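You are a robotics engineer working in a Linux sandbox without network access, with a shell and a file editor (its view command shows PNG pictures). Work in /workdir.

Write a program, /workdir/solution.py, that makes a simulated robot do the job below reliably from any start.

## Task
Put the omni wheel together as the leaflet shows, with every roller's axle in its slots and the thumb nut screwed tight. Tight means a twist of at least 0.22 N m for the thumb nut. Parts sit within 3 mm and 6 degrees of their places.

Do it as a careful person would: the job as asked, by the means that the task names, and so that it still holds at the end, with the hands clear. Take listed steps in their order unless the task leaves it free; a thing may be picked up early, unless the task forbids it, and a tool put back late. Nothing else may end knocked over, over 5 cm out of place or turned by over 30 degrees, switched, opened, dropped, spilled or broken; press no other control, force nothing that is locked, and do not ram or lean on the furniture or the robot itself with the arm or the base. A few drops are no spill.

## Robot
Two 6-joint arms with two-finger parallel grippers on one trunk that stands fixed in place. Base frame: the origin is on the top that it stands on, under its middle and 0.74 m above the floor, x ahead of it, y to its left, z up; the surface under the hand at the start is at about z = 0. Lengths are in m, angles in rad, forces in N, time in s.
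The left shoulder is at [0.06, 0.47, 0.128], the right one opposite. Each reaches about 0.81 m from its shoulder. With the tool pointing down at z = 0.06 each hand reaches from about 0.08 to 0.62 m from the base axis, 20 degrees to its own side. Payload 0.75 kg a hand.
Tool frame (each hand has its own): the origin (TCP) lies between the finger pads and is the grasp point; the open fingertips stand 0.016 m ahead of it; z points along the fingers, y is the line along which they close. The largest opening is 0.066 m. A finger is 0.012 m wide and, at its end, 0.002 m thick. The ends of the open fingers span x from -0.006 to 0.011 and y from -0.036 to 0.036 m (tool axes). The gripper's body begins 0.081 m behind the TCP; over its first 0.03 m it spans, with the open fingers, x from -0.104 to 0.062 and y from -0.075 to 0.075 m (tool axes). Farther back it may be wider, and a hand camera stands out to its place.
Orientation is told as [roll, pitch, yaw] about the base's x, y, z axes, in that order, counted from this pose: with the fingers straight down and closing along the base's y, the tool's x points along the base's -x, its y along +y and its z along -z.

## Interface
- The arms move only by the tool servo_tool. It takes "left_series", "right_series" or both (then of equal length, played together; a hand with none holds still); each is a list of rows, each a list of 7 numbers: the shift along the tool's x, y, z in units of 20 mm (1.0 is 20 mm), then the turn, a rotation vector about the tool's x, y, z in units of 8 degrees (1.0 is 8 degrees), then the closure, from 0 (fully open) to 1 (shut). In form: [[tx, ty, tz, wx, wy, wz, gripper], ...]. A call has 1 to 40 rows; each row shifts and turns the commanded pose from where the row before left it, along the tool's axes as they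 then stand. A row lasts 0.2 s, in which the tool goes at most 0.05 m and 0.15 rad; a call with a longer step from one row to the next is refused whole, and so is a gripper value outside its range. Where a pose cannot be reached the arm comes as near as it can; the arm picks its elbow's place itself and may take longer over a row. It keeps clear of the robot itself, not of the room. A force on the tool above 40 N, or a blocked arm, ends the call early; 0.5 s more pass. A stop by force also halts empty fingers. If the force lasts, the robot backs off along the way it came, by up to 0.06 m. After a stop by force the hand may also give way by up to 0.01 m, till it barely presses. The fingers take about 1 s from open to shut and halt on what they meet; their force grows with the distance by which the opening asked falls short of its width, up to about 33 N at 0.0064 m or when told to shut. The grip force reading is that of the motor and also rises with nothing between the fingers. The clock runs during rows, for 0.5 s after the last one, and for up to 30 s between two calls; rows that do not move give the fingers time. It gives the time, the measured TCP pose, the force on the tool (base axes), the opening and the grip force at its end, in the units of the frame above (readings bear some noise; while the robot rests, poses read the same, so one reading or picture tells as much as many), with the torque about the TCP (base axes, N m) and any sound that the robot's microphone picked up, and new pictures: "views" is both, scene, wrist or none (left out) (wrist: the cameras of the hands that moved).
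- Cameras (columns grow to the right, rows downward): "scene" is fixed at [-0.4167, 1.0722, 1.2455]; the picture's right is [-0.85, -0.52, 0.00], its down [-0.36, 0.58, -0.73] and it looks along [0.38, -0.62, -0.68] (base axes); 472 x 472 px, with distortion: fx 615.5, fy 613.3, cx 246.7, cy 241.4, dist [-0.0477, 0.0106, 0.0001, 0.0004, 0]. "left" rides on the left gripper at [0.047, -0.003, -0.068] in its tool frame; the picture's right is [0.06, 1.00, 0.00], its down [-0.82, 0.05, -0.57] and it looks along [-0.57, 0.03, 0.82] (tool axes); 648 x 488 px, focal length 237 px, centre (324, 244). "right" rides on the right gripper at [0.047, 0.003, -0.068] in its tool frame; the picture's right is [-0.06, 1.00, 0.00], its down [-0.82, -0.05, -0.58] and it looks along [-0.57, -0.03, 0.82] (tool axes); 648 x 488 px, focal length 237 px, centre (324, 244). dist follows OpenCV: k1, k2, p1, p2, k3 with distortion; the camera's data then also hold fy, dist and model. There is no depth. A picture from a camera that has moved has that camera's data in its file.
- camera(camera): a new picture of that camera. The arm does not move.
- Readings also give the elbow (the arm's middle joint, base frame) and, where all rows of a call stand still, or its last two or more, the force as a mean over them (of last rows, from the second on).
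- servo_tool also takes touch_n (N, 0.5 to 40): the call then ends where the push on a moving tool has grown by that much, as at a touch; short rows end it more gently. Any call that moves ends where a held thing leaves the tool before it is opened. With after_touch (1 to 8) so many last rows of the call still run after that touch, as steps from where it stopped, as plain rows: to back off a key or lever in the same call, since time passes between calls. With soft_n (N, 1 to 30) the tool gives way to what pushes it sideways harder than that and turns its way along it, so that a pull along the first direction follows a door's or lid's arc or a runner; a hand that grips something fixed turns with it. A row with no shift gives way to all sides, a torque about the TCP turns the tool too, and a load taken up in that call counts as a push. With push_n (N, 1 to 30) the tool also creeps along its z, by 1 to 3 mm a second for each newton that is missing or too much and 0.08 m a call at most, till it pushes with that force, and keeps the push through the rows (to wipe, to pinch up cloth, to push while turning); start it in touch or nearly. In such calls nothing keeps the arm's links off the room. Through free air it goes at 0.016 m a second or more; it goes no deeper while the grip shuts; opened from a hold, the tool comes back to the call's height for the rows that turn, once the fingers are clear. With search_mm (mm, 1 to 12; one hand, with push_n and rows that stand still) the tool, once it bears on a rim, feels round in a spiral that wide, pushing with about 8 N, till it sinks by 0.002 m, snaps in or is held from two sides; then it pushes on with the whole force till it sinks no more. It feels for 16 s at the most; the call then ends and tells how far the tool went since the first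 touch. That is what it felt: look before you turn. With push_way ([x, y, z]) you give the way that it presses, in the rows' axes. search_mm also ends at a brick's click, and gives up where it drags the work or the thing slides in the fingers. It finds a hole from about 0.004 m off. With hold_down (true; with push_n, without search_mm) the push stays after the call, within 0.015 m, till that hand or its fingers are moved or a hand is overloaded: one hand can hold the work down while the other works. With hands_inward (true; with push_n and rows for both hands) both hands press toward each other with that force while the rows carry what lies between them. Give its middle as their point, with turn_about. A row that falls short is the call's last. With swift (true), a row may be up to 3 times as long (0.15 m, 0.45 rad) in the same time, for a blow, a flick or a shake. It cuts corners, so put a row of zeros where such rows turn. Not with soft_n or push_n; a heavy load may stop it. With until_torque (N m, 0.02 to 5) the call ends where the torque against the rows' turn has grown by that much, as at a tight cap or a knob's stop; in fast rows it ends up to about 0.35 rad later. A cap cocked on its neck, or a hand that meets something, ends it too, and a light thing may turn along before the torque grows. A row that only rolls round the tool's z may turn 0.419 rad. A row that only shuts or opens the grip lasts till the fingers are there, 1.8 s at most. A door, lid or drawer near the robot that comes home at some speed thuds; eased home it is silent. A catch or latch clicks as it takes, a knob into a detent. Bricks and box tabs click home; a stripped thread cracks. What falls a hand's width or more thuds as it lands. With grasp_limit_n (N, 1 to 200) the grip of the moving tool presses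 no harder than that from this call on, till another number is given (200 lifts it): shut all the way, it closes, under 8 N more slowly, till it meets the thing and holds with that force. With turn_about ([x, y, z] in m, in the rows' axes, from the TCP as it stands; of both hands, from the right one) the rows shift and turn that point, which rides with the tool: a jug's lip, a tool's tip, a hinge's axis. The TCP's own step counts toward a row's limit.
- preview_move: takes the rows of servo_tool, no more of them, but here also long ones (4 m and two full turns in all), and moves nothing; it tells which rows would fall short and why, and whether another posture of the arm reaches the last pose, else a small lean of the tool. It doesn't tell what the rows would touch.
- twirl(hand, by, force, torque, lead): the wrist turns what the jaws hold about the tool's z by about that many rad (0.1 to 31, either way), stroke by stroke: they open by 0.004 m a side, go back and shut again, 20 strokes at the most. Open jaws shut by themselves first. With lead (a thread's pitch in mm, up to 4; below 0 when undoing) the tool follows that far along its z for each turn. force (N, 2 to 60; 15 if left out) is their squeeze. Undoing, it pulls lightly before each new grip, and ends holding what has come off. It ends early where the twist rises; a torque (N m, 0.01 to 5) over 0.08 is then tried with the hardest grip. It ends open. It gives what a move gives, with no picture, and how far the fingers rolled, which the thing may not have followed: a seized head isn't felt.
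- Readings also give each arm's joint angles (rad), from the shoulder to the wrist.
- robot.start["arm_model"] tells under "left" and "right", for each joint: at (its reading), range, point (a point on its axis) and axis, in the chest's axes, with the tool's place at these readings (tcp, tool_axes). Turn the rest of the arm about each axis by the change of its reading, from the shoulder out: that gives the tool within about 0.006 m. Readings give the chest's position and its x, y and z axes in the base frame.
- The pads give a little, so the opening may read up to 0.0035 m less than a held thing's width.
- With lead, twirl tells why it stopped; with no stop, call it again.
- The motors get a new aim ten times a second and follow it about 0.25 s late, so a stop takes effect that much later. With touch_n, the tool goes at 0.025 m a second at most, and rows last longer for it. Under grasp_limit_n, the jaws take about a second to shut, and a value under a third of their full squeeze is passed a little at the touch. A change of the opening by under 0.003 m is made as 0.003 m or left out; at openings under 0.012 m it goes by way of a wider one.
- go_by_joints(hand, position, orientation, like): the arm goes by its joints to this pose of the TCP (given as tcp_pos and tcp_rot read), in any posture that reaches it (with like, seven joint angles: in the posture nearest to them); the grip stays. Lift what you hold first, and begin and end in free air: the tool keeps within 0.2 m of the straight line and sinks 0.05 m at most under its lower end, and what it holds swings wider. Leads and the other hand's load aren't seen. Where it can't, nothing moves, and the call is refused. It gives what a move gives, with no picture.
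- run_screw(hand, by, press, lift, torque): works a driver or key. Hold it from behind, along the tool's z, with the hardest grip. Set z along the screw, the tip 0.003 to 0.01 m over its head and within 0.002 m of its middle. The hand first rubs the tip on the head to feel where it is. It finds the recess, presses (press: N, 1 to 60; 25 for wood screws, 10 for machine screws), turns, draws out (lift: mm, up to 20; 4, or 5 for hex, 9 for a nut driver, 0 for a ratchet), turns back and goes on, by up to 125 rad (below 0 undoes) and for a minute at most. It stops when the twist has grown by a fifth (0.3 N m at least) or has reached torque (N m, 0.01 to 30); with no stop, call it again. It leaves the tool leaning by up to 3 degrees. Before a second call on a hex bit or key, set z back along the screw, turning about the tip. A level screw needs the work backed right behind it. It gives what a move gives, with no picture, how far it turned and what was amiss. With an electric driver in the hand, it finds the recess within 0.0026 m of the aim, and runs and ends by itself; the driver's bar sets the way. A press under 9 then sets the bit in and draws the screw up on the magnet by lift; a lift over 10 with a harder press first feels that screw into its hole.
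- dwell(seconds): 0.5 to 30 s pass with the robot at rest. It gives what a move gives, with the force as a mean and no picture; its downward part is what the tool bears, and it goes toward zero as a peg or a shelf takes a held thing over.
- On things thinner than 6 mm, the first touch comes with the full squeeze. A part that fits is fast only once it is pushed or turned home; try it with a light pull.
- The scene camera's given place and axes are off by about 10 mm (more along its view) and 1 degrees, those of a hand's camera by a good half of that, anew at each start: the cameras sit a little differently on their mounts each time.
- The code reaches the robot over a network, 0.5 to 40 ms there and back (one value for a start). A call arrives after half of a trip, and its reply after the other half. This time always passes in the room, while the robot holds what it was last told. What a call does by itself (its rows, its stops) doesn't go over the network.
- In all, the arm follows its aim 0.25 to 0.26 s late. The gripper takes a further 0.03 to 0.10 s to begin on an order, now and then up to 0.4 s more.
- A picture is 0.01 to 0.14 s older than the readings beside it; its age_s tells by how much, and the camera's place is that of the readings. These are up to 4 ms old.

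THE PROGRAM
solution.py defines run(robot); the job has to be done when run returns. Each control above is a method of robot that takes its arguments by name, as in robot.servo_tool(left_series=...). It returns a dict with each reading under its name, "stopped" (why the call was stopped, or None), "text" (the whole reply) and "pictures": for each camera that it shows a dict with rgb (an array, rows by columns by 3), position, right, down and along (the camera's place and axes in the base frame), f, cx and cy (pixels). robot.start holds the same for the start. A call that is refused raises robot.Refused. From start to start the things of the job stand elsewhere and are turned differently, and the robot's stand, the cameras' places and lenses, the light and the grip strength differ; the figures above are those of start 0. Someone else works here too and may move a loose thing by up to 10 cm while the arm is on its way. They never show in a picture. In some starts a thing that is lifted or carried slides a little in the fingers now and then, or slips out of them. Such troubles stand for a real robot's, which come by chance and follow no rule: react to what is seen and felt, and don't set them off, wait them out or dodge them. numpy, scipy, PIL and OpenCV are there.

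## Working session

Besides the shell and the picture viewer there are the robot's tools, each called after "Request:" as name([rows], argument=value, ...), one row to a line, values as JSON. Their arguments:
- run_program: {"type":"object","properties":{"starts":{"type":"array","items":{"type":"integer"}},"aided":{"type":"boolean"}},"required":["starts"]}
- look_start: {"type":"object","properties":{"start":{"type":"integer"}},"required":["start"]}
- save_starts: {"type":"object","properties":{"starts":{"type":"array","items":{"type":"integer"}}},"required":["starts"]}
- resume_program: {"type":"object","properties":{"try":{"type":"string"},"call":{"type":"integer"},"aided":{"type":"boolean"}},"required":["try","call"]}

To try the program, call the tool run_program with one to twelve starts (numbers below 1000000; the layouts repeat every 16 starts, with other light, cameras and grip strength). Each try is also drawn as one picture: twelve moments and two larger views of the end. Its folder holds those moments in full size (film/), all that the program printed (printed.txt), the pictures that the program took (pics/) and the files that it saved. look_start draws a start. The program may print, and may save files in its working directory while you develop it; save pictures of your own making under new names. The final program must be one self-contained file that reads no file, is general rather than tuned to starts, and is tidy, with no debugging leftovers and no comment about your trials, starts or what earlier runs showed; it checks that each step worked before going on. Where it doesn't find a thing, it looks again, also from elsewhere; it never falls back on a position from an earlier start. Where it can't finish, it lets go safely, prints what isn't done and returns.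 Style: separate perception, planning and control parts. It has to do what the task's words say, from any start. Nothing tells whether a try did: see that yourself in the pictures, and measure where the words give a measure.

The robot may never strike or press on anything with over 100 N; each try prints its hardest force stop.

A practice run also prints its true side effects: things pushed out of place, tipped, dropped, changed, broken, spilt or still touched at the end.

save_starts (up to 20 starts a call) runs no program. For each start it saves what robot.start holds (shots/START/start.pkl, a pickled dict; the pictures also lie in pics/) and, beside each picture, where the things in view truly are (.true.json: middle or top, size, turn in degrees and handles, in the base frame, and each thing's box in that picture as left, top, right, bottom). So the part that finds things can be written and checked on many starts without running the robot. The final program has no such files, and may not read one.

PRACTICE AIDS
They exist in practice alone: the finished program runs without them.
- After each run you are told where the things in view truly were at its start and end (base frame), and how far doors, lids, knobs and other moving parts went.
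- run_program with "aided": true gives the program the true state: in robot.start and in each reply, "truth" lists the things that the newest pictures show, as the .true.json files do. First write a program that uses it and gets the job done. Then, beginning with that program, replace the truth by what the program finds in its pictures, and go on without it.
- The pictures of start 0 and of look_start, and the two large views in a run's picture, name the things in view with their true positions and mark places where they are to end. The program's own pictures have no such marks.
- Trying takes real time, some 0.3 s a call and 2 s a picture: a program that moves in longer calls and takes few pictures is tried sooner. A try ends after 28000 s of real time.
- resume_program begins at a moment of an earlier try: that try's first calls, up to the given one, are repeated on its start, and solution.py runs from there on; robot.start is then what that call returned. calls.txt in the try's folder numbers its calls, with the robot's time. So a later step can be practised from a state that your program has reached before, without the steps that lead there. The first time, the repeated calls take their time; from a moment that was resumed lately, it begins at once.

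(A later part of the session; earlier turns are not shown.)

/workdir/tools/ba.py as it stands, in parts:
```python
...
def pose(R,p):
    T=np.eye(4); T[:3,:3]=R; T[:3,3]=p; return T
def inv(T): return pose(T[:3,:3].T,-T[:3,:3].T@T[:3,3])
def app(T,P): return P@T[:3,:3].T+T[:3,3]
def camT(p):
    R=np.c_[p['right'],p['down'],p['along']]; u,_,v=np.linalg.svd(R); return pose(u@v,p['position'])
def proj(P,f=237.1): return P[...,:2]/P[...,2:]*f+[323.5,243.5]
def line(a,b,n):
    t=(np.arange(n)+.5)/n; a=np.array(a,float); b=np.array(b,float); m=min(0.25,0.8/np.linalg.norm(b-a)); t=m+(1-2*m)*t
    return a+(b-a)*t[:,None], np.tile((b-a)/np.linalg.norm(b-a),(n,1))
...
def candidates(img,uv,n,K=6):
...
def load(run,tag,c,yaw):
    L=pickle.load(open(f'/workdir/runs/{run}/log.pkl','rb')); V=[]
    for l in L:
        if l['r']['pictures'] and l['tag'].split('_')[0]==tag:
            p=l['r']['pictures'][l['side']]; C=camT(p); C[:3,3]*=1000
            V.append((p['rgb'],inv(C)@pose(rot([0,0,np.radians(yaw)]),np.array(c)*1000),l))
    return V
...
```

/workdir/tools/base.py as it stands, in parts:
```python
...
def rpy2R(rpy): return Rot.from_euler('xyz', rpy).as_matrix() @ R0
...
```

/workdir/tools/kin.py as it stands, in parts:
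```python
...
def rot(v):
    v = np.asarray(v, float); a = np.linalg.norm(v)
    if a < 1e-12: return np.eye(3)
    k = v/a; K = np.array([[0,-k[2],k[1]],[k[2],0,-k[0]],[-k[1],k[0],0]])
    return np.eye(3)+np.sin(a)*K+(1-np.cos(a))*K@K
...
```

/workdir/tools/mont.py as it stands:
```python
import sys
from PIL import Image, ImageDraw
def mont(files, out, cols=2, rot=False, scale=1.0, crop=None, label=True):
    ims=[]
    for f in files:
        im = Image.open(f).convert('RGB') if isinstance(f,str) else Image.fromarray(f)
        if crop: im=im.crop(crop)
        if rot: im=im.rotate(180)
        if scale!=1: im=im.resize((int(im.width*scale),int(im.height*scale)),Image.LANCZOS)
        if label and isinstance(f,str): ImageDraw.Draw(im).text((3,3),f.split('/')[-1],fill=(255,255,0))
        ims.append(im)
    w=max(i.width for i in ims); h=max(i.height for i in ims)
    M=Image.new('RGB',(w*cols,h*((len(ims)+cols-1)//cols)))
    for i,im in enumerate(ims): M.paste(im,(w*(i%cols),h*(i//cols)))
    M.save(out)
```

View /workdir/start0/pics/000_scene.png

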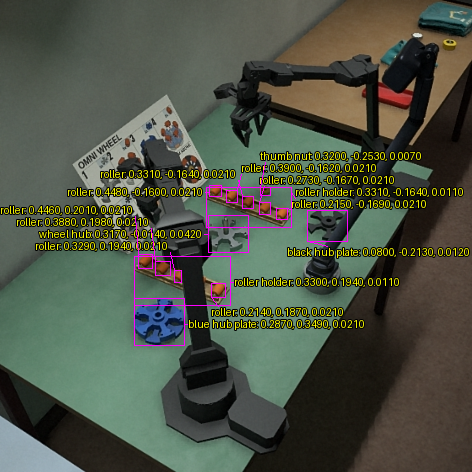

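View /workdir/start0/pics/000_left.png

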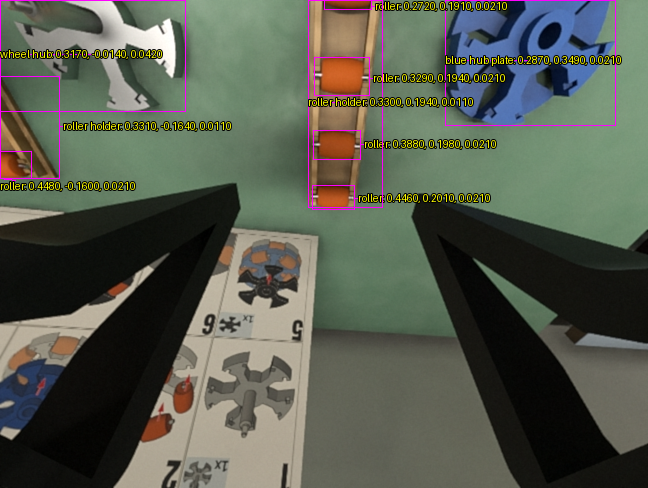

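```bash
cd /workdir/tools; cat > /tmp/a.py <<'E'
import sys; sys.path.insert(0,'/workdir/tools')
from ba import *
from mont import mont
L=pickle.load(open('/workdir/runs/005_start2/log.pkl','rb'))
ims=[]
for l in L:
    if l['tag'].startswith('fing') and l['r']['pictures']:
        s=l['side']; print(l['tag'],s,l['r'][s+'_gripper_width'],list(l['r']['pictures']))
        ims.append((255*(l['r']['pictures'][s]['rgb']/255.)**.5).astype(np.uint8)[170:])
mont([ims[0],ims[2],ims[4],ims[5] if len(ims)>5 else ims[1]],'/workdir/view/a.png',2)
import json,collections
sz=collections.defaultdict(set)
for s in range(16):
    for t in pickle.load(open(f'/workdir/shots/{s}/start.pkl','rb')).get('truth',[]) or json.load(open(f'/workdir/shots/{s}/pics/000_scene.true.json'))['things']:
        sz[t['name']].add(tuple(t['size']))
for k,v in sz.items(): print(k,v)
E
python /tmp/a.py
```

```text
fing right 0.0659 ['right']
fing right 0.0499 ['right']
fing right 0.033 ['right']
fing right 0.016 ['right']
fing right 0.0 ['right']
fing right 0.033 ['right']
fing right 0.0659 ['right']
fing left 0.0659 ['left']
fing left 0.0499 ['left']
fing left 0.033 ['left']
fing left 0.016 ['left']
fing left 0.0 ['left']
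fing left 0.033 ['left']
fing left 0.0659 ['left']
wheel hub {(0.125, 0.128, 0.084)}
blue hub plate {(0.128, 0.128, 0.041)}
black hub plate {(0.125, 0.128, 0.024)}
roller {(0.028, 0.028, 0.049)}
thumb nut {(0.034, 0.034, 0.014)}
roller holder {(0.06, 0.27, 0.022)}
wheel leaflet {(0.42, 0.193, 0.265)}
```

View /workdir/view/a.png

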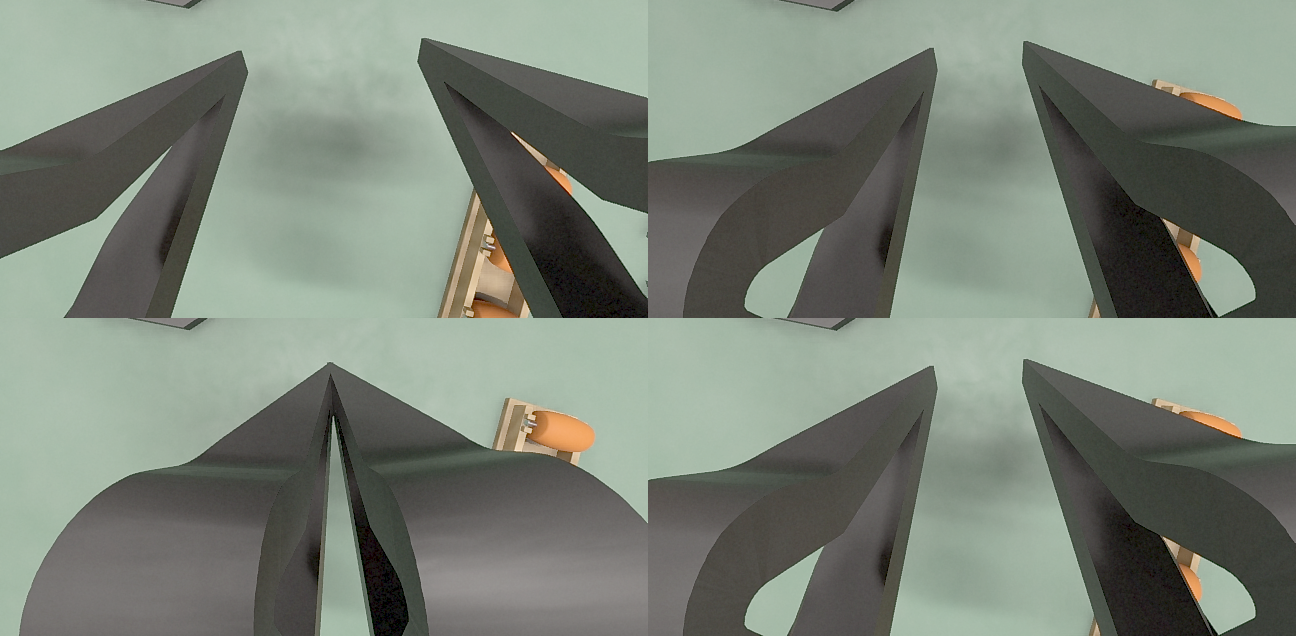

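```bash
cd /workdir/tools; cat > fit_finger.py <<'E'
from ba import *
from base import rpy2R
from mont import mont
np.set_printoptions(precision=2,suppress=True,linewidth=200)
L=pickle.load(open('/workdir/runs/005_start2/log.pkl','rb'))
V=[]  # rgb, group, width, X0
def add(r,s,g):
    p=r['pictures'][s]; X=inv(pose(rpy2R(r[s+'_tcp_rot']),r[s+'_tcp_pos']))@camT(p); X[:3,3]*=1000
    V.append((p['rgb'],g,r[s+'_gripper_width']*1000,X,s))
for l in L:
    if l['tag'].startswith('fing') and l['r'][l['side']+'_gripper_width']>0.01: add(l['r'],l['side'],int(l['side']=='right'))
n0=len(V)
for s in range(16):
    S=pickle.load(open(f'/workdir/shots/{s}/start.pkl','rb'))
    for k,sd in enumerate(('left','right')): add(S,sd,2+2*s+k)
X0={}
for sd in ('left','right'):
    Xs=np.array([v[3] for v in V if v[4]==sd]); u,_,vt=np.linalg.svd(Xs[:,:3,:3].mean(0)); X0[sd]=pose(u@vt,Xs[:,:3,3].mean(0)); print(sd,X0[sd].round(4).tolist(),Xs[:,:3,3].std(0))
P=dict(x1=3.5,x2=-4,z1=16,x3=-8,y3=0.5,t=1.5,x5=12,y5=15,z5=-25)
def segs(P):
    return [((P['x2'],0,P['z1']),(P['x3'],P['y3'],-45),30),((P['x1'],0,P['z1']),(P['x2'],0,P['z1']),6),((P['x1'],P['t'],P['z1']),(P['x5'],P['y5'],P['z5']),30)]
def pts(P,w):
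    E=[line(*s) for s in segs(P)]; p=np.vstack([e[0] for e in E])+[0,w/2,0]; t=np.vstack([e[1] for e in E])
    return np.vstack([p,p*[1,-1,1]]),np.vstack([t,t*[1,-1,1]])
G=max(v[1] for v in V)+1; D=np.zeros((G,6))
def cam(v,D): d=D[v[1]]; X=X0[v[4]]; return inv(pose(rot(d[:3]/100)@X[:3,:3],X[:3,3]+d[3:]))
img=[cv2.GaussianBlur((255*(v[0]/255.)**.6).astype(np.float32),(0,0),.7) for v in V]
def match(i,sig):
    v=V[i]; p,t=pts(P,v[2]); T=cam(v,D); uv=proj(app(T,p)); d=proj(app(T,p+.1*t))-uv; d/=np.linalg.norm(d,axis=1)[:,None]; n=np.c_[-d[:,1],d[:,0]]
    off,g=candidates(img[i],uv,n,max(3,int(2.5*sig))); k=(g*np.exp(-.5*(off/sig)**2)).argmax(1); r=np.arange(len(k)); g=g[r,k]; off=off[r,k]
    ok=(g>10)&(uv>3).all(1)&(uv<[644,484]).all(1); return np.flatnonzero(ok),(uv+n*off[:,None])[ok],n[ok]
def solve(ids,names,sig,prior=1):
    global D
    M={i:match(i,sig) for i in ids}; gs=sorted({V[i][1] for i in ids})
    def un(x):
        Q=dict(P); Q.update(zip(names,x[:len(names)])); E=D.copy(); E[gs]=x[len(names):].reshape(-1,6); return Q,E
    def res(x):
        Q,E=un(x); return np.concatenate([((proj(app(cam(V[i],E),pts(Q,V[i][2])[0][m[0]]))-m[1])*m[2]).sum(1) for i,m in M.items()]+[(E[gs]*[.5,.5,.5,.1,.1,.1]*prior).ravel()*.3])
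    s=least_squares(res,np.r_[[P[k] for k in names],D[gs].ravel()],loss='soft_l1',f_scale=.3*sig,max_nfev=15); Q,D=un(s.x); P.update(Q); return np.median(abs(s.fun))
for sg in (14,10,6,4,2,1): print(solve(range(n0),list(P),sg),{k:round(v,2) for k,v in P.items()},D[:2])
for i in range(n0,len(V)):
    for sg in (12,8,5,3,2,1): e=solve([i],[],sg)
    print(i,round(e,2),D[V[i][1]])
print('mean',D[2::2].mean(0),D[3::2].mean(0),'median',np.median(D[2:],0),'sd',D[2:].std(0))
out=[]
for i in (0,2,n0,n0+7):
    c=(255*(V[i][0]/255.)**.5).astype(np.uint8).copy()
    for q in proj(app(cam(V[i],D),pts(P,V[i][2])[0])): cv2.circle(c,tuple(np.round(q*16).astype(int)),20,(255,0,0),-1,cv2.LINE_AA,4)
    out.append(c[170:])
mont(out,'/workdir/view/a.png',2)
pickle.dump((P,D,X0),open('/workdir/view/fingfit.pkl','wb'))
E
python fit_finger.py
```

```text
left [[0.0598, -0.8169, -0.5736, 47.0451], [0.9982, 0.0487, 0.0347, -2.8738], [-0.0004, -0.5747, 0.8184, -68.8115], [0.0, 0.0, 0.0, 1.0]] [0.29 0.31 0.17]
right [[-0.0597, -0.8169, -0.5737, 46.8054], [0.9982, -0.049, -0.0342, 2.8311], [-0.0002, -0.5747, 0.8184, -67.6359], [0.0, 0.0, 0.0, 1.0]] [0.98 1.07 0.38]
0.1493272273191233 {'x1': np.float64(6.1), 'x2': np.float64(-3.51), 'z1': np.float64(19.59), 'x3': np.float64(-19.63), 'y3': np.float64(3.87), 't': np.float64(1.36), 'x5': np.float64(13.79), 'y5': np.float64(18.34), 'z5': np.float64(-19.58)} [[-0.15 -0.3  -0.14  0.68  0.77  3.33]
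 [ 1.09  1.3   1.62 -0.68 -1.    9.96]]
0.11659398533724885 {'x1': np.float64(5.42), 'x2': np.float64(-4.6), 'z1': np.float64(17.22), 'x3': np.float64(-26.2), 'y3': np.float64(6.11), 't': np.float64(1.59), 'x5': np.float64(14.99), 'y5': np.float64(21.66), 'z5': np.float64(-28.58)} [[ 0.5  -1.36  0.13  0.77  1.47  2.02]
 [ 0.21  0.61  1.6  -0.77 -1.77  7.39]]
0.08447296209904233 {'x1': np.float64(5.3), 'x2': np.float64(-4.82), 'z1': np.float64(-40.81), 'x3': np.float64(-6.21), 'y3': np.float64(0.42), 't': np.float64(1.31), 'x5': np.float64(10.82), 'y5': np.float64(13.71), 'z5': np.float64(-67.51)} [[  1.01  -1.82   0.42   0.95   2.08 -55.81]
 [ -0.42   0.62   1.39  -0.96  -2.38 -50.65]]
0.06310147780438558 {'x1': np.float64(5.99), 'x2': np.float64(-4.1), 'z1': np.float64(8.39), 'x3': np.float64(-21.99), 'y3': np.float64(5.24), 't': np.float64(1.26), 'x5': np.float64(14.02), 'y5': np.float64(19.78), 'z5': np.float64(-32.05)} [[ 0.95 -0.96  0.35  0.86  2.   -6.94]
 [-0.31  1.36  1.45 -0.86 -2.29 -1.83]]
0.08772144839963358 {'x1': np.float64(6.4), 'x2': np.float64(-3.7), 'z1': np.float64(19.76), 'x3': np.float64(-26.64), 'y3': np.float64(6.39), 't': np.float64(1.39), 'x5': np.float64(11.44), 'y5': np.float64(12.5), 'z5': np.float64(-5.73)} [[ 0.64 -0.31  0.24  0.78  1.68  4.12]
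 [ 0.08  1.82  1.58 -0.77 -1.9   9.35]]
0.07955995472018884 {'x1': np.float64(7.39), 'x2': np.float64(-2.68), 'z1': np.float64(2.58), 'x3': np.float64(-19.92), 'y3': np.float64(4.75), 't': np.float64(1.31), 'x5': np.float64(-11.44), 'y5': np.float64(-38.75), 'z5': np.float64(95.79)} [[  0.41  -0.55   0.15   1.95   1.44 -12.95]
 [  0.38   1.51   1.72   0.45  -1.59  -7.67]]
12 0.94 [  9.22   6.13  20.88 -10.02  18.54   1.25]
13 0.13 [  1.23   0.85   0.64   0.61   0.74 -20.46]
14 0.17 [ -7.17 -13.17   3.     7.83  -1.41  12.93]
15 0.09 [ 0.14  0.07  0.47 -6.77  0.61 -6.68]
16 0.13 [ -0.03  -1.72  -0.58   2.4    0.6  -12.52]
17 0.24 [  4.35   0.65  12.57  -1.49   9.12 -11.82]
18 0.07 [-0.52 -0.99 -0.53 -4.98 -0.83  0.79]
19 0.14 [ 19.76  32.86   7.22 -20.77  15.   -21.71]
20 0.49 [ -1.26   3.39  -1.1   -3.91  -3.03 -12.12]
21 0.42 [  5.22   8.62   5.    -0.38   6.42 -23.91]
22 0.8 [ 5.99  3.04 36.2  -5.23 29.8  -2.38]
23 0.21 [ 4.55  1.39  6.55  2.07  3.99 -8.51]
24 0.04 [  0.66  -0.63   0.58  -1.62  -0.34 -11.84]
25 0.58 [ 13.59  18.57   9.05 -15.5   11.58  -5.64]
26 0.46 [-14.09  22.61 -18.28 -14.45 -23.95 -12.04]
27 0.14 [ -2.95   0.94  -6.4    3.7   -8.23 -11.21]
28 0.13 [  8.4  -10.05  31.44  -5.83  25.53  15.68]
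29 0.34 [ 0.16  2.16 -0.38 -5.29  3.88 -4.32]
30 1.05 [-0.02  6.89  0.63 -8.41 -1.85 -0.94]
31 0.06 [ -0.25   0.43   0.24   4.21   0.06 -25.68]
32 0.32 [-8.44 -8.25 -8.22  3.41 -9.27 -6.92]
33 0.11 [ -0.36   0.42   0.62   6.14   4.14 -25.37]
34 0.23 [-0.   -2.28  0.62  2.67 -1.6  -6.86]
35 0.39 [ -0.52   6.05  -6.81   0.54  -5.78 -18.4 ]
36 0.22 [  0.08   1.3    0.11  -2.11   0.42 -14.65]
37 0.09 [ -0.08  -1.04  -1.32   5.15   2.23 -21.35]
38 0.97 [ 0.75 -8.76  2.9   6.47  6.17 -5.86]
39 0.09 [  8.62   0.91  21.06 -10.16  18.78   3.78]
40 0.98 [  1.76   8.7   20.47  -6.88  16.52 -15.59]
41 0.95 [ 8.91  5.95 18.   -8.99 16.03 -6.09]
42 0.32 [  1.49 -15.73 -17.53   9.68 -12.54  11.66]
43 0.71 [ -8.22   1.78 -19.1   -2.   -19.58  14.53]
mean [-0.2  -0.6   4.41 -1.94  2.67 -3.71] [  3.38   5.04   2.96  -3.06   3.69 -12.05] median [ 0.15  0.93  0.62 -1.81  0.68 -7.71] sd [ 6.41  9.35 12.54  7.06 11.64 11.18]
```

View /workdir/view/a.png

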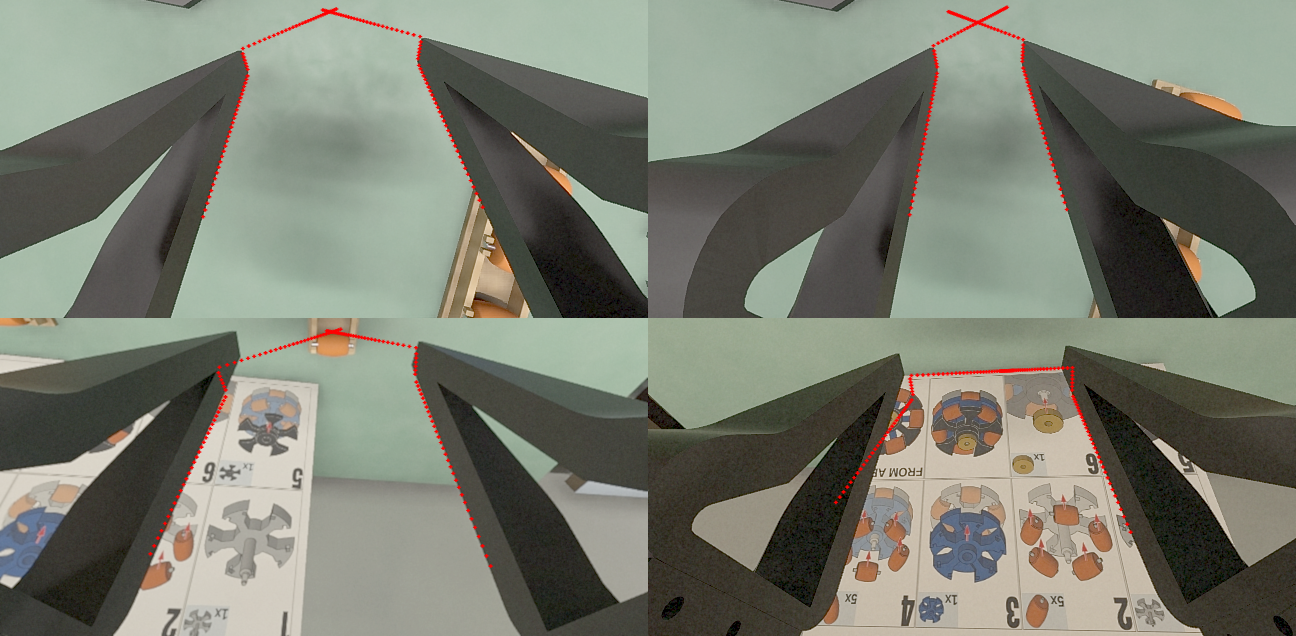

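```bash
cd /workdir/tools; python - <<'E'
s=open('fit_finger.py').read()
a=s.index("for sg in (14,10,6")
s=s[:a].replace("P=dict(x1=3.5,x2=-4,z1=16,x3=-8,y3=0.5,t=1.5,x5=12,y5=15,z5=-25)","P=dict(x1=5.4,x2=-4.6,z1=16,x3=-26,y3=6,t=1.4,x5=15,y5=21,z5=-25,z2=16)").replace("(P['x2'],0,P['z1'])","(P['x2'],0,P['z2'])")+'''
def coarse(i):
    g=img[i].mean(2); gx=cv2.Sobel(g,-1,1,0)/8; gy=cv2.Sobel(g,-1,0,1)/8; v=V[i]; p,t=pts(P,v[2]); D[v[1]]=0; T=cam(v,D)
    uv=proj(app(T,p)); d=proj(app(T,p+.1*t))-uv; d/=np.linalg.norm(d,axis=1)[:,None]; n=np.c_[-d[:,1],d[:,0]]
    sg=np.r_[np.ones(30),np.ones(6),-np.ones(30)]; n*=np.r_[sg,-sg][:,None]
    gx,gy=[cv2.GaussianBlur(a/(np.hypot(gx,gy)+6),(0,0),2) for a in (gx,gy)]
    S=np.stack(np.meshgrid(np.arange(-14,14.1,1),np.arange(-14,14.1,1),np.arange(-24,24.1,1.5)),-1).reshape(-1,3)
    Q=proj(app(T,p)[None,::2]-S[:,None]).astype(np.float32)
    sc=(cv2.remap(gx,Q[...,0],Q[...,1],1)*n[::2,0]+cv2.remap(gy,Q[...,0],Q[...,1],1)*n[::2,1]).mean(1)
    k=np.abs(sc).argmax(); D[v[1],3:]=X0[v[4]][:3,:3]@S[k]; return sc[k]
names=['x1','x2','x3','y3','t','x5','y5']
for sg in (14,10,6,4,2,1): e=solve(range(n0),names,sg)
print(e,{k:round(float(v),2) for k,v in P.items()},D[:2])
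for i in range(n0,len(V)):
    sc=coarse(i)
    for sg in (4,3,2,1): e=solve([i],[],sg)
    print(i,round(sc,2),round(e,2),D[V[i][1]],X0[V[i][4]][:3,:3].T@D[V[i][1],3:])
print('mean',D[2::2].mean(0),D[3::2].mean(0),'median',np.median(D[2:],0),'sd',D[2:].std(0))
out=[]
for i in (0,2,n0,n0+7):
    c=(255*(V[i][0]/255.)**.5).astype(np.uint8).copy()
    for q in proj(app(cam(V[i],D),pts(P,V[i][2])[0])): cv2.circle(c,tuple(np.round(q*16).astype(int)),20,(255,0,0),-1,cv2.LINE_AA,4)
    out.append(c[170:])
mont(out,'/workdir/view/a.png',2)
pickle.dump((P,D,X0),open('/workdir/view/fingfit.pkl','wb'))
'''
open('fit_finger.py','w').write(s)
E
python fit_finger.py
```

```text
left [[0.0598, -0.8169, -0.5736, 47.0451], [0.9982, 0.0487, 0.0347, -2.8738], [-0.0004, -0.5747, 0.8184, -68.8115], [0.0, 0.0, 0.0, 1.0]] [0.29 0.31 0.17]
right [[-0.0597, -0.8169, -0.5737, 46.8054], [0.9982, -0.049, -0.0342, 2.8311], [-0.0002, -0.5747, 0.8184, -67.6359], [0.0, 0.0, 0.0, 1.0]] [0.98 1.07 0.38]
0.09559230697970654 {'x1': 6.17, 'x2': -3.88, 'z1': 16.0, 'x3': -25.72, 'y3': 6.05, 't': 1.43, 'x5': 14.29, 'y5': 19.78, 'z5': -25.0, 'z2': 16.0} [[ 0.58 -0.59  0.17  0.8   1.57  0.53]
 [ 0.24  1.59  1.74 -0.79 -1.67  5.67]]
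12 0.51 0.08 [-0.39  0.4   0.15 -8.61 -1.17  3.07] [-1.68  5.22  7.41]
13 0.45 0.05 [ 1.1  -0.15  0.53  0.08  0.57 -6.72] [ 0.57  3.77 -5.57]
14 0.35 0.06 [-0.14  0.34 -0.54  8.88 -7.68 -0.38] [-7.13 -7.41 -5.67]
15 0.46 0.09 [ 0.   -0.11  0.27 -7.76  0.38  6.78] [0.84 2.42 9.99]
16 0.48 0.06 [ 0.61 -0.72  0.24  0.85  1.63  0.65] [ 1.68 -0.99  0.1 ]
17 0.37 0.06 [ 0.32  1.54  1.83 -0.78 -1.54  5.74] [-1.5  -2.59  5.2 ]
18 0.47 0.11 [-0.67 -0.89 -0.7  -6.07 -1.02 14.29] [-1.39 -3.31 15.14]
19 0.39 0.05 [ 0.73 -0.64 -0.7   0.4  -3.78 -2.87] [-3.8   1.51 -2.45]
20 0.46 0.08 [-0.88 -0.05 -0.72 -3.2  -2.53  2.63] [-2.71  0.98  3.91]
21 0.4 0.05 [ 0.37  0.19  0.27  4.64 -0.79 -7.43] [-1.06  0.52 -8.72]
22 0.45 0.08 [-0.12 -0.42  0.19 -5.16  8.02  5.77] [7.7  1.29 7.96]
23 0.45 0.05 [ 1.78  0.1   0.1   5.5  -5.15 -3.67] [-5.47 -2.13 -5.99]
24 0.42 0.08 [ 0.49 -0.84  0.33 -2.59 -0.61  1.83] [-0.77  1.03  2.96]
25 0.47 0.08 [ 1.11  0.13  0.89 -9.05 -0.16  3.29] [0.38 5.51 7.89]
26 0.47 0.09 [ 0.43 -0.28 -0.04  2.83 -2.64  1.77] [-2.47 -3.46 -0.27]
27 0.46 0.07 [-0.12  0.53  0.55  2.55 -0.97 -0.86] [-1.12 -1.54 -2.14]
28 0.33 0.09 [ -0.84  -1.08  -0.83 -12.57   2.18  11.43] [ 1.42  3.81 16.64]
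29 0.4 0.06 [ 0.68  0.42  0.3  -5.8   4.63  9.66] [ 4.97 -1.04 11.07]
30 0.45 0.06 [-0.16 -0.18 -0.85 -8.71 -3.16  4.83] [-3.68  4.18  8.84]
31 0.46 0.05 [  0.09  -0.     0.83   3.36   0.77 -12.03] [  0.57   4.13 -11.8 ]
32 0.47 0.06 [-0.21 -0.39  0.74 -0.47  2.43  2.03] [ 2.4  -0.66  2.01]
33 0.47 0.07 [  0.05  -0.55   1.16   5.58   4.87 -11.39] [  4.53   1.75 -12.69]
34 0.49 0.08 [-0.56 -0.56 -0.31  0.67 -2.61  5.99] [-2.57 -4.12  4.43]
35 0.53 0.1 [ 0.05  0.8   1.05  7.45 -1.38 -2.39] [-1.82 -4.64 -6.18]
36 0.46 0.06 [ 0.5   0.2   0.8  -2.63  1.2  -0.96] [1.04 2.76 0.77]
37 0.55 0.08 [ 0.81 -0.93 -0.18  3.99  3.75 -7.5 ] [ 3.5   0.87 -8.56]
38 0.43 0.05 [-2.09 -0.07  0.15  1.44  2.33  3.81] [ 2.41 -3.26  2.37]
39 0.46 0.06 [-0.16 -0.29 -0.15 -8.14 -0.02  1.94] [0.47 5.53 6.25]
40 0.5 0.11 [ 0.3   0.1   0.03 -4.67  5.92  0.39] [5.63 3.88 3.2 ]
41 0.45 0.08 [ 0.73  0.13 -0.94 -6.05 -1.98 -4.88] [-1.61  7.84 -0.46]
42 0.51 0.1 [-0.39  0.54 -0.5  -7.8  -4.42  6.61] [-4.88  2.36  9.73]
43 0.45 0.1 [-0.73  0.69  1.18 -9.65 -9.58 -0.79] [-8.99  8.81  5.21]
mean [-0.26 -0.24 -0.12 -2.99 -0.13  3.98] [ 0.43  0.12  0.44 -0.85 -0.65 -2.07] median [ 0.05 -0.06  0.17 -1.68 -0.7   1.8 ] sd [0.72 0.56 0.68 5.58 3.66 6.01]
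```

```bash
cd /workdir; python - <<'E'
import pickle,json,numpy as np
for s in (0,5):
    S=pickle.load(open(f'shots/{s}/start.pkl','rb'))
    for sd in ('left','right'): print(sd,json.dumps(S['arm_model'][sd]))
print([k for k in S]); print({k:v for k,v in S['pictures']['left'].items() if k!='rgb'})
for s in range(16):
    T={}
    for f in ('scene','left','right'):
        for t in json.load(open(f'shots/{s}/pics/000_{f}.true.json'))['things']:
            if t['name']!='roller': T[(t['name'],tuple(t['centre']))]=t
    print(s,' | '.join(f"{k[0].split()[-1] if 'plate' not in k[0] else k[0].split()[0]} {k[1][0]*1000:.0f},{k[1][1]*1000:.0f},{t['yaw']:.0f}" for k,t in sorted(T.items())))
E
cat runs/006_start0/calls.txt | head -5; cat tools/fric2.py
```

```text
left {"at": [0.73251, 0.22934, 0.0, 1.30516, 0.00017, 1.61984, 0.73147], "range": [[-3.05433, 3.05433], [-1.81514, 1.22173], [0.0, 0.0], [0.03491, 3.10669], [-3.05433, 3.05433], [-1.8326, 2.19911], [-3.05433, 3.05433]], "point": [[0.06, 0.47, -0.048], [0.06, 0.47, 0.0], [0.06, 0.47, 0.0], [0.1538, 0.3856, 0.2786], [0.3024, 0.252, 0.2859], [0.3767, 0.1851, 0.2895], [0.3757, 0.186, 0.1848]], "axis": [[0.0, 0.0, -1.0], [0.6687, 0.7435, 0.0], [0.0, 0.0, 0.0], [0.6687, 0.7435, 0.0], [-0.743, 0.6683, -0.0362], [0.6687, 0.7435, -0.0001], [0.0096, -0.0084, 0.9999]], "slides": [false, false, false, false, false, false, false], "tcp": [0.3749, 0.1868, 0.0898], "tool_axes": [[-1.0, 0.0002, 0.0088], [0.0003, 1.0, 0.0084], [-0.0088, 0.0084, -0.9999]]}
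right {"at": [0.8793, 0.16808, 0.0, 1.20585, 0.0007, 1.77867, 0.8765], "range": [[-3.05433, 3.05433], [-1.81514, 1.22173], [0.0, 0.0], [0.03491, 3.10669], [-3.05433, 3.05433], [-1.8326, 2.19911], [-3.05433, 3.05433]], "point": [[0.06, -0.47, -0.048], [0.06, -0.47, 0.0], [0.06, -0.47, 0.0], [0.1295, -0.3861, 0.2858], [0.2545, -0.235, 0.3249], [0.3171, -0.1595, 0.3445], [0.3163, -0.1603, 0.2398]], "axis": [[0.0, 0.0, 1.0], [-0.7703, 0.6377, 0.0], [0.0, 0.0, 0.0], [-0.7703, 0.6377, 0.0], [0.6254, 0.7554, 0.1955], [-0.7704, 0.6376, 0.0007], [-0.0076, -0.008, -0.9999]], "slides": [false, false, false, false, false, false, false], "tcp": [0.3156, -0.1611, 0.1448], "tool_axes": [[-1.0, -0.0021, 0.0069], [-0.0022, 1.0, -0.008], [-0.0068, -0.008, -0.9999]]}
left {"at": [0.86184, 0.0281, 0.0, 1.40499, -0.00017, 1.71915, 0.86045], "range": [[-3.05433, 3.05433], [-1.81514, 1.22173], [0.0, 0.0], [0.03491, 3.10669], [-3.05433, 3.05433], [-1.8326, 2.19911], [-3.05433, 3.05433]], "point": [[0.06, 0.47, -0.048], [0.06, 0.47, 0.0], [0.06, 0.47, 0.0], [0.1043, 0.4184, 0.2982], [0.2332, 0.268, 0.3257], [0.2977, 0.1929, 0.3394], [0.297, 0.1937, 0.2347]], "axis": [[0.0, 0.0, -1.0], [0.759, 0.6511, 0.0], [0.0, 0.0, 0.0], [0.759, 0.6511, 0.0], [-0.6449, 0.7519, -0.1373], [0.759, 0.6511, 0.0002], [0.0068, -0.0083, 0.9999]], "slides": [false, false, false, false, false, false, false], "tcp": [0.2964, 0.1945, 0.1397], "tool_axes": [[-1.0, 0.0005, 0.006], [0.0005, 1.0, 0.0083], [-0.006, 0.0083, -0.9999]]}
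right {"at": [0.92101, 0.37647, 0.0, 1.08769, 0.00052, 1.6907, 0.91769], "range": [[-3.05433, 3.05433], [-1.81514, 1.22173], [0.0, 0.0], [0.03491, 3.10669], [-3.05433, 3.05433], [-1.8326, 2.19911], [-3.05433, 3.05433]], "point": [[0.06, -0.47, -0.048], [0.06, -0.47, 0.0], [0.06, -0.47, 0.0], [0.1603, -0.3381, 0.2571], [0.2806, -0.1797, 0.2784], [0.3407, -0.1006, 0.289], [0.3399, -0.1017, 0.1843]], "axis": [[0.0, 0.0, 1.0], [-0.7962, 0.6051, 0.0], [0.0, 0.0, 0.0], [-0.7962, 0.6051, 0.0], [0.6016, 0.7917, 0.1063], [-0.7962, 0.605, 0.0005], [-0.0084, -0.0103, -0.9999]], "slides": [false, false, false, false, false, false, false], "tcp": [0.3391, -0.1026, 0.0893], "tool_axes": [[-1.0, -0.0025, 0.0077], [-0.0026, 0.9999, -0.0103], [-0.0076, -0.0103, -0.9999]]}
['stopped', 'text', 'time_s', 'left_tcp_pos', 'left_tcp_rot', 'left_ft_force', 'left_ft_torque', 'left_gripper_width', 'left_finger_force', 'left_joint angles', 'left_elbow', 'right_tcp_pos', 'right_tcp_rot', 'right_ft_force', 'right_ft_torque', 'right_gripper_width', 'right_finger_force', 'right_joint angles', 'right_elbow', 'chest position', 'chest axes', 'pictures', 'arm_model']
{'position': array([0.2501, 0.1912, 0.3366]), 'right': array([-0.0591,  0.9982,  0.0096]), 'down': array([0.8196, 0.043 , 0.5714]), 'along': array([ 0.57  ,  0.0417, -0.8207]), 'f': 237.1, 'cx': 324.0, 'cy': 244.0, 'age_s': 0.043}
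0 black 80,-213,-62 | blue 287,349,148 | holder 330,194,-86 | holder 331,-164,-88 | nut 320,-253,-168 | hub 317,-14,-173
1 black 253,-268,-87 | blue 337,410,142 | holder 268,-96,-88 | holder 320,248,-87 | nut 461,-178,-178 | hub 320,77,59 | leaflet 607,34,-91
2 black 525,-273,-2 | blue 313,443,-11 | holder 298,249,-93 | holder 303,-129,-95 | nut 499,-141,8 | hub 289,62,135
3 black 141,-314,-110 | blue 337,447,51 | holder 238,-135,-80 | nut 294,-347,-62 | hub 271,30,69 | leaflet 564,-45,-90
4 black 96,-278,-162 | blue 199,14,120 | holder 287,172,-94 | holder 328,-160,-90 | nut 387,-87,177 | hub 387,28,-165
5 black 370,-349,-61 | blue 234,404,28 | holder 326,205,-81 | holder 342,-119,-91 | nut 71,-94,-46 | hub 324,35,171
6 black 21,-294,11 | blue 350,397,43 | holder 214,-107,-76 | nut 313,-1,174 | hub 137,72,-88 | leaflet 489,20,-89
7 black 129,-304,68 | blue 250,407,6 | holder 286,-104,-82 | nut 487,-190,-25 | hub 195,51,33 | leaflet 552,74,-91
8 black 285,-371,134 | blue 245,417,-131 | holder 318,-168,-80 | holder 336,195,-119 | nut 102,-147,-65 | hub 343,-15,-164
9 black 185,-240,32 | blue 331,461,114 | holder 317,271,-90 | holder 344,-58,-101 | nut 366,77,84 | hub 181,131,67
10 black 248,-425,21 | blue 268,250,-102 | holder 255,48,-94 | holder 346,-257,-84 | nut 223,-81,-149 | hub 368,-102,177
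11 black 250,-303,-167 | blue 399,337,133 | holder 314,163,-89 | holder 337,-145,-100 | nut 125,-134,-148 | hub 160,25,-74
12 black 151,-301,91 | blue 454,311,7 | holder 247,149,-97 | holder 335,-156,-86 | nut 431,-66,34 | hub 191,-4,116
13 black 208,-332,110 | blue 170,268,-45 | holder 255,120,-94 | holder 271,-188,-95 | nut 391,-334,-5 | hub 367,-17,-91 | leaflet 608,21,-88
14 black 222,-319,123 | blue 359,327,0 | holder 280,147,-87 | holder 318,-145,-94 | nut 53,-88,-124 | hub 363,5,-58
15 black 150,-295,87 | blue 252,342,9 | holder 262,136,-95 | holder 320,-159,-89 | nut 201,-42,20 | hub 340,-27,-104
1 1.0 s go_by_joints
2 2.0 s go_by_joints
3 6.6 s dwell
4 8.1 s servo_tool
5 9.6 s servo_tool
from ba import *
from base import rpy2R
from kin import *
np.set_printoptions(precision=3,suppress=True,linewidth=200)
S=pickle.load(open('../shots/2/start.pkl','rb'))
def grav(ch,q):
    p,R,P,A=ch.fk(q,True); pts=[(P[1]+P[2])/2,(P[2]+P[4])/2,P[4]*.55+p*.45]; m=[0.8,0.75,1.0]; first=[1,2,4]
    return np.array([sum(mm*np.cross(pt-P[j],[0,0,-9.81])@A[j] for pt,mm,f in zip(pts,m,first) if f>=j) for j in range(6)])
for run,tags in (('005_start2',('tri','dwell','dither')),('004_start2',None)):
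  for sd in ('left','right'):
    ch=Chain(S['arm_model'][sd],np.array([0,0,.128])); E=[];TT=[];G=[]
    for l in pickle.load(open(f'../runs/{run}/log.pkl','rb')):
        if l['side']==sd and (tags is None or l['tag'] in tags):
            r=l['r']; q,_=ch.ik(np.array(r[sd+'_tcp_pos']),rpy2R(r[sd+'_tcp_rot']),l['qc'])
            J=ch.jac(q)[2]; E.append(l['qc']-q); TT.append(-J.T@np.r_[r[sd+'_ft_force'],r[sd+'_ft_torque']]); G.append(grav(ch,q))
    if not E: continue
    E,TT,G=map(np.array,(E,TT,G)); print(run,sd,len(E))
    for j in range(6):
        A=np.c_[E[:,j],np.ones(len(E))]; k=np.linalg.lstsq(A,TT[:,j],rcond=None)[0]; res=TT[:,j]-A@k
        A2=np.c_[A,G[:,j]]; k2=np.linalg.lstsq(A2,TT[:,j],rcond=None)[0]
        print('  j',j,'kp %.1f centre %.1f mrad noise %.3f Nm = %.1f mrad'%(k[0],-k[1]/k[0]*1000,res.std(),res.std()/k[0]*1000),'with grav',k2,(TT[:,j]-A2@k2).std().round(3),'range e',E[:,j].min().round(4),E[:,j].max().round(4),'g',G[:,j].min().round(1),G[:,j].max().round(1))
```

```bash
mkdir -p /workdir/src && cd /workdir/src && cat > a_geometry.py <<'E'
"""Assembles the omni wheel: hub, five rollers, blue plate, five rollers, black plate, thumb nut.

Lengths are in millimetres and angles in radians, except where the robot is called.
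A pose is a 4x4 matrix; a twist is a rotation vector followed by a shift, in the pose's own axes.
"""
from dataclasses import dataclass, field
from functools import cached_property
from itertools import product

import cv2
import numpy as np
from scipy.optimize import linear_sum_assignment
from scipy.spatial import ConvexHull
from scipy.spatial.transform import Rotation

cv2.setNumThreads(1)
DEG = np.pi / 180
UP = np.array([0.0, 0.0, 1.0])
SIDES = ("left", "right")


class Setback(Exception):
    """A step did not work; it may be tried again."""


# ======================================================================================
# Geometry
# ======================================================================================

def turn(axis, angle):
    """Poses that turn about coordinate axis 0, 1 or 2; the angle may be an array."""
    angle = np.asarray(angle, float)
    out = np.tile(np.eye(4), angle.shape + (1, 1))
    i, j = (axis + 1) % 3, (axis + 2) % 3
    out[..., i, i] = out[..., j, j] = np.cos(angle)
    out[..., j, i] = np.sin(angle)
    out[..., i, j] = -np.sin(angle)
    return out


def shift(x=0.0, y=0.0, z=0.0):
    out = np.eye(4)
    out[:3, 3] = x, y, z
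    return out


def pose_of(axes, place):
    out = shift(*place)
    out[:3, :3] = axes
    return out


def inverse(pose):
    return np.linalg.inv(pose)


def carry(pose, points):
    """Points (n x 3) taken through one pose or a stack of poses."""
    return np.asarray(points, float) @ np.swapaxes(pose[..., :3, :3], -1, -2) + pose[..., None, :3, 3]


def twisted(twist):
    return pose_of(Rotation.from_rotvec(twist[:3]).as_matrix(), twist[3:])


def twist_between(start, end):
    step = inverse(start) @ end
    return np.concatenate([Rotation.from_matrix(step[..., :3, :3]).as_rotvec(), step[..., :3, 3]], -1)


def unit(vectors):
    return vectors / (np.linalg.norm(vectors, axis=-1, keepdims=True) + 1e-12)


def wrap(angle, period=2 * np.pi):
    return (angle + period / 2) % period - period / 2


def heading(vector):
    return np.arctan2(vector[1], vector[0])


def apart(a, b):
    """Level distance between two poses."""
    return float(np.linalg.norm(a[:2, 3] - b[:2, 3]))


def slant(pose):
    """Angle between a pose's z axis and the vertical."""
    return float(np.arccos(np.clip(pose[2, 2], -1, 1)))


# ======================================================================================
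# Arm kinematics; joints are waist, shoulder, elbow, forearm roll, wrist pitch, wrist roll
# ======================================================================================

UPPER_ARM = (59.55, 0.0, 300.0)
FOREARM = 300.0
HAND = 199.7
JOINT_LOW = np.array([-2.9, -1.7, 0.3, -2.9, 0.35, -2.85])
JOINT_HIGH = np.array([2.9, 1.17, 3.0, 2.9, 2.12, 2.85])
TOOL_ON_WRIST = shift(HAND) @ turn(1, np.pi / 2)
TOOL_DOWN = turn(1, np.pi)


def link_poses(shoulder, joints):
    """Poses of elbow, wrist and tool."""
    q = np.moveaxis(np.asarray(joints, float), -1, 0)
    elbow = shift(*shoulder) @ turn(2, q[0]) @ turn(1, q[1]) @ shift(*UPPER_ARM) @ turn(1, q[2] - np.pi / 2)
    wrist = elbow @ shift(FOREARM)
    return elbow, wrist, wrist @ turn(0, q[3]) @ turn(1, q[4]) @ turn(0, q[5]) @ TOOL_ON_WRIST


def tool_pose(shoulder, joints):
    return link_poses(shoulder, joints)[2]


def joints_for(shoulder, tool):
    """Elbow-up joint angles for one tool pose or a stack; NaN where it is out of reach."""
    wrist = tool @ inverse(TOOL_ON_WRIST)
    x, y, z = np.moveaxis(wrist[..., :3, 3] - shoulder, -1, 0)
    span, upper = np.sqrt(x * x + y * y + z * z), np.linalg.norm(UPPER_ARM)
    with np.errstate(invalid="ignore"):
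        at_shoulder = np.arccos((upper ** 2 + span ** 2 - FOREARM ** 2) / (2 * upper * span))
        at_wrist = np.arccos((FOREARM ** 2 + span ** 2 - upper ** 2) / (2 * FOREARM * span))
    waist, rise = np.arctan2(y, x), np.arcsin(z / span)
    lift = np.arctan2(UPPER_ARM[2], UPPER_ARM[0]) - rise - at_shoulder
    dip = at_wrist - rise
    rest = turn(1, -dip) @ turn(2, -waist) @ wrist
    return np.stack([waist, lift, dip - lift + np.pi / 2,
                     np.arctan2(rest[..., 1, 0], -rest[..., 2, 0]),
                     np.arccos(np.clip(rest[..., 0, 0], -1, 1)),
                     np.arctan2(rest[..., 0, 1], rest[..., 0, 2])], -1)


def joint_slack(joints):
    """Least distance of any joint from its limits; negative beyond them or out of reach."""
    return np.nan_to_num(np.minimum(joints - JOINT_LOW, JOINT_HIGH - joints).min(-1), nan=-1.0)


def gravity_load(joints):
    """The torques (N m) with which the arm's own weight pulls on its joints."""
    q = np.moveaxis(np.asarray(joints, float), -1, 0)
    dip = q[1] + q[2] - np.pi / 2
    wrist = 0.9 * (np.cos(dip) * np.cos(q[4]) * np.cos(q[3]) - np.sin(dip) * np.sin(q[4]))
    roll = 0.9 * -np.cos(dip) * np.sin(q[4]) * np.sin(q[3])
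    hand = 0.9 * (np.cos(dip) * np.cos(q[4]) - np.sin(dip) * np.sin(q[4]) * np.cos(q[3]))
    elbow = hand + 4.0 * np.cos(dip)
    lift = elbow + 6.4 * np.sin(q[1] + np.arctan2(UPPER_ARM[0], UPPER_ARM[2]))
    return np.stack([0 * lift, lift, elbow, roll, wrist, 0 * lift], -1)


E
cat > /workdir/tools/probe_core.py <<'E'
import pickle
class A0:
    def __init__(s, robot, side):
        s.robot, s.side = robot, side
        s.sh = 1000*(np.array(robot.start['arm_model'][side]['point'][1])+np.array([0,0,.128]))
        s.read(robot.start); s.g=0.0
    def read(s, r):
        s.r=r; s.T = pose_of(Rotation.from_euler('xyz', r[s.side+'_tcp_rot']).as_matrix(), 1000*np.array(r[s.side+'_tcp_pos']))@TOOL_DOWN
        s.q = joints_for(s.sh, s.T)
    def sync(s, q):
        T=tool_pose(s.sh,q); s.qc=q.copy()
        s.read(s.robot.go_by_joints(hand=s.side, position=list(T[:3,3]/1000), orientation=list(Rotation.from_matrix((T@TOOL_DOWN)[:3,:3]).as_euler('xyz'))))
    def rows(s, qs):
        T=tool_pose(s.sh,np.vstack([s.qc,qs])); d=twist_between(T[:-1],T[1:]); s.qc=np.array(qs[-1])
        return np.c_[d[:,3:]/20,d[:,:3]/(8*DEG),np.full(len(d),s.g)].tolist()
    def line(s,q,n):
        u=np.arange(1,n+1)/n; u=u*u*(3-2*u); return s.qc+(q-s.qc)*u[:,None]
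E
cat > /workdir/tools/probe_fric.py <<'E'
def run(robot):
    rng=np.random.default_rng(int(robot.start['left_tcp_pos'][0]*1e4)); D=[]
    A=[A0(robot,s) for s in SIDES]
    for a in A: a.sync(a.q)
    def both(paths,tag,wait=0):
        q0=[a.q for a in A]; t0=A[0].r['time_s']
        r=robot.servo_tool(**{a.side+'_series':a.rows(p) for a,p in zip(A,paths)})
        if r['stopped'] or 'reach' in r['text'] or 'short' in r['text']:
            print(tag,r['text'][:300])
            for a in A: a.read(r); a.sync(a.q)
            return
        for a,q in zip(A,q0): a.read(r); D.append((tag,a.side,q,a.qc.copy(),a.q,r['time_s']-t0,r[a.side+'_ft_force'],r[a.side+'_ft_torque']))
    try:
        for k in range(9):
            Q=[]
            for a,sg in zip(A,(1,-1)):
                while 1:
                    T=shift(rng.uniform(120,340),sg*rng.uniform(140,470),rng.uniform(110,170))@turn(2,rng.uniform(-1.5,1.5))@TOOL_DOWN@turn(0,rng.normal()*.15)@turn(1,rng.normal()*.15)
                    if k%3==0: T[:2,3]=rng.uniform(420,520),sg*rng.uniform(370,470) if k%2 else sg*rng.uniform(500,750)
                    q=joints_for(a.sh,T)
                    if joint_slack(q)>.1 and np.linalg.norm(T[:2,3]-a.sh[:2])>230: break
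                Q.append(q)
            both([np.vstack([a.line(q,38),q,q]) for a,q in zip(A,Q)],'far')
            for j in range(3):
                Q=[a.qc+rng.choice([-1,1],6)*rng.uniform(.3,1,6)*[.02,.07,.04,.03,.04,.04] for a in A]
                both([np.vstack([a.line(q,6),q,q]) for a,q in zip(A,Q)],'near')
            for j in range(5):
                Q=[a.q-gravity_load(a.q)*[0,2.6e-3,1.5e-3,0,0,0]+rng.uniform(-1,1,6)*[.002,.011,.005,.0025,.004,.004] for a in A]
                both([np.tile(q,(25,1)) for q in Q],'creep')
    finally: pickle.dump(D,open('D.pkl','wb'))
E
cd /workdir; cat src/a_geometry.py tools/probe_core.py tools/probe_fric.py > solution.py; python - <<'E'
import sys; sys.path.insert(0,'/workdir')
from solution import *
import types
S=pickle.load(open('shots/0/start.pkl','rb'))
for sd in SIDES:
    a=A0(types.SimpleNamespace(start=S),sd); print(a.q,S[sd+'_joint angles'],abs(tool_pose(a.sh,a.q)-a.T).max(),gravity_load(a.q), link_poses(a.sh,a.q)[0][:3,3])
E
```

```text
[-7.32954241e-01  2.30299243e-01  1.30416310e+00  6.68234633e-04
  1.61984063e+00 -7.32885223e-01] [0.733, 0.229, 0.0, 1.306, 0.0, 1.62, 0.731] 5.684341886080802e-14 [ 0.00000000e+00  6.63207236e+00  3.98592099e+00 -6.00291512e-04
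 -1.14389652e-02  0.00000000e+00] [153.98404037 385.3906915  406.4860276 ]
[ 8.79786993e-01  1.67503328e-01  1.20630807e+00 -3.72654319e-04
  1.77917710e+00  8.77680477e-01] [0.88, 0.168, 0.0, 1.206, 0.0, 1.778, 0.876] 8.526512829121202e-14 [ 0.00000000e+00  6.18763156e+00  3.91238844e+00  3.21787738e-04
 -1.02560318e-02  0.00000000e+00] [ 129.29713224 -386.21009604  413.87298221]
```

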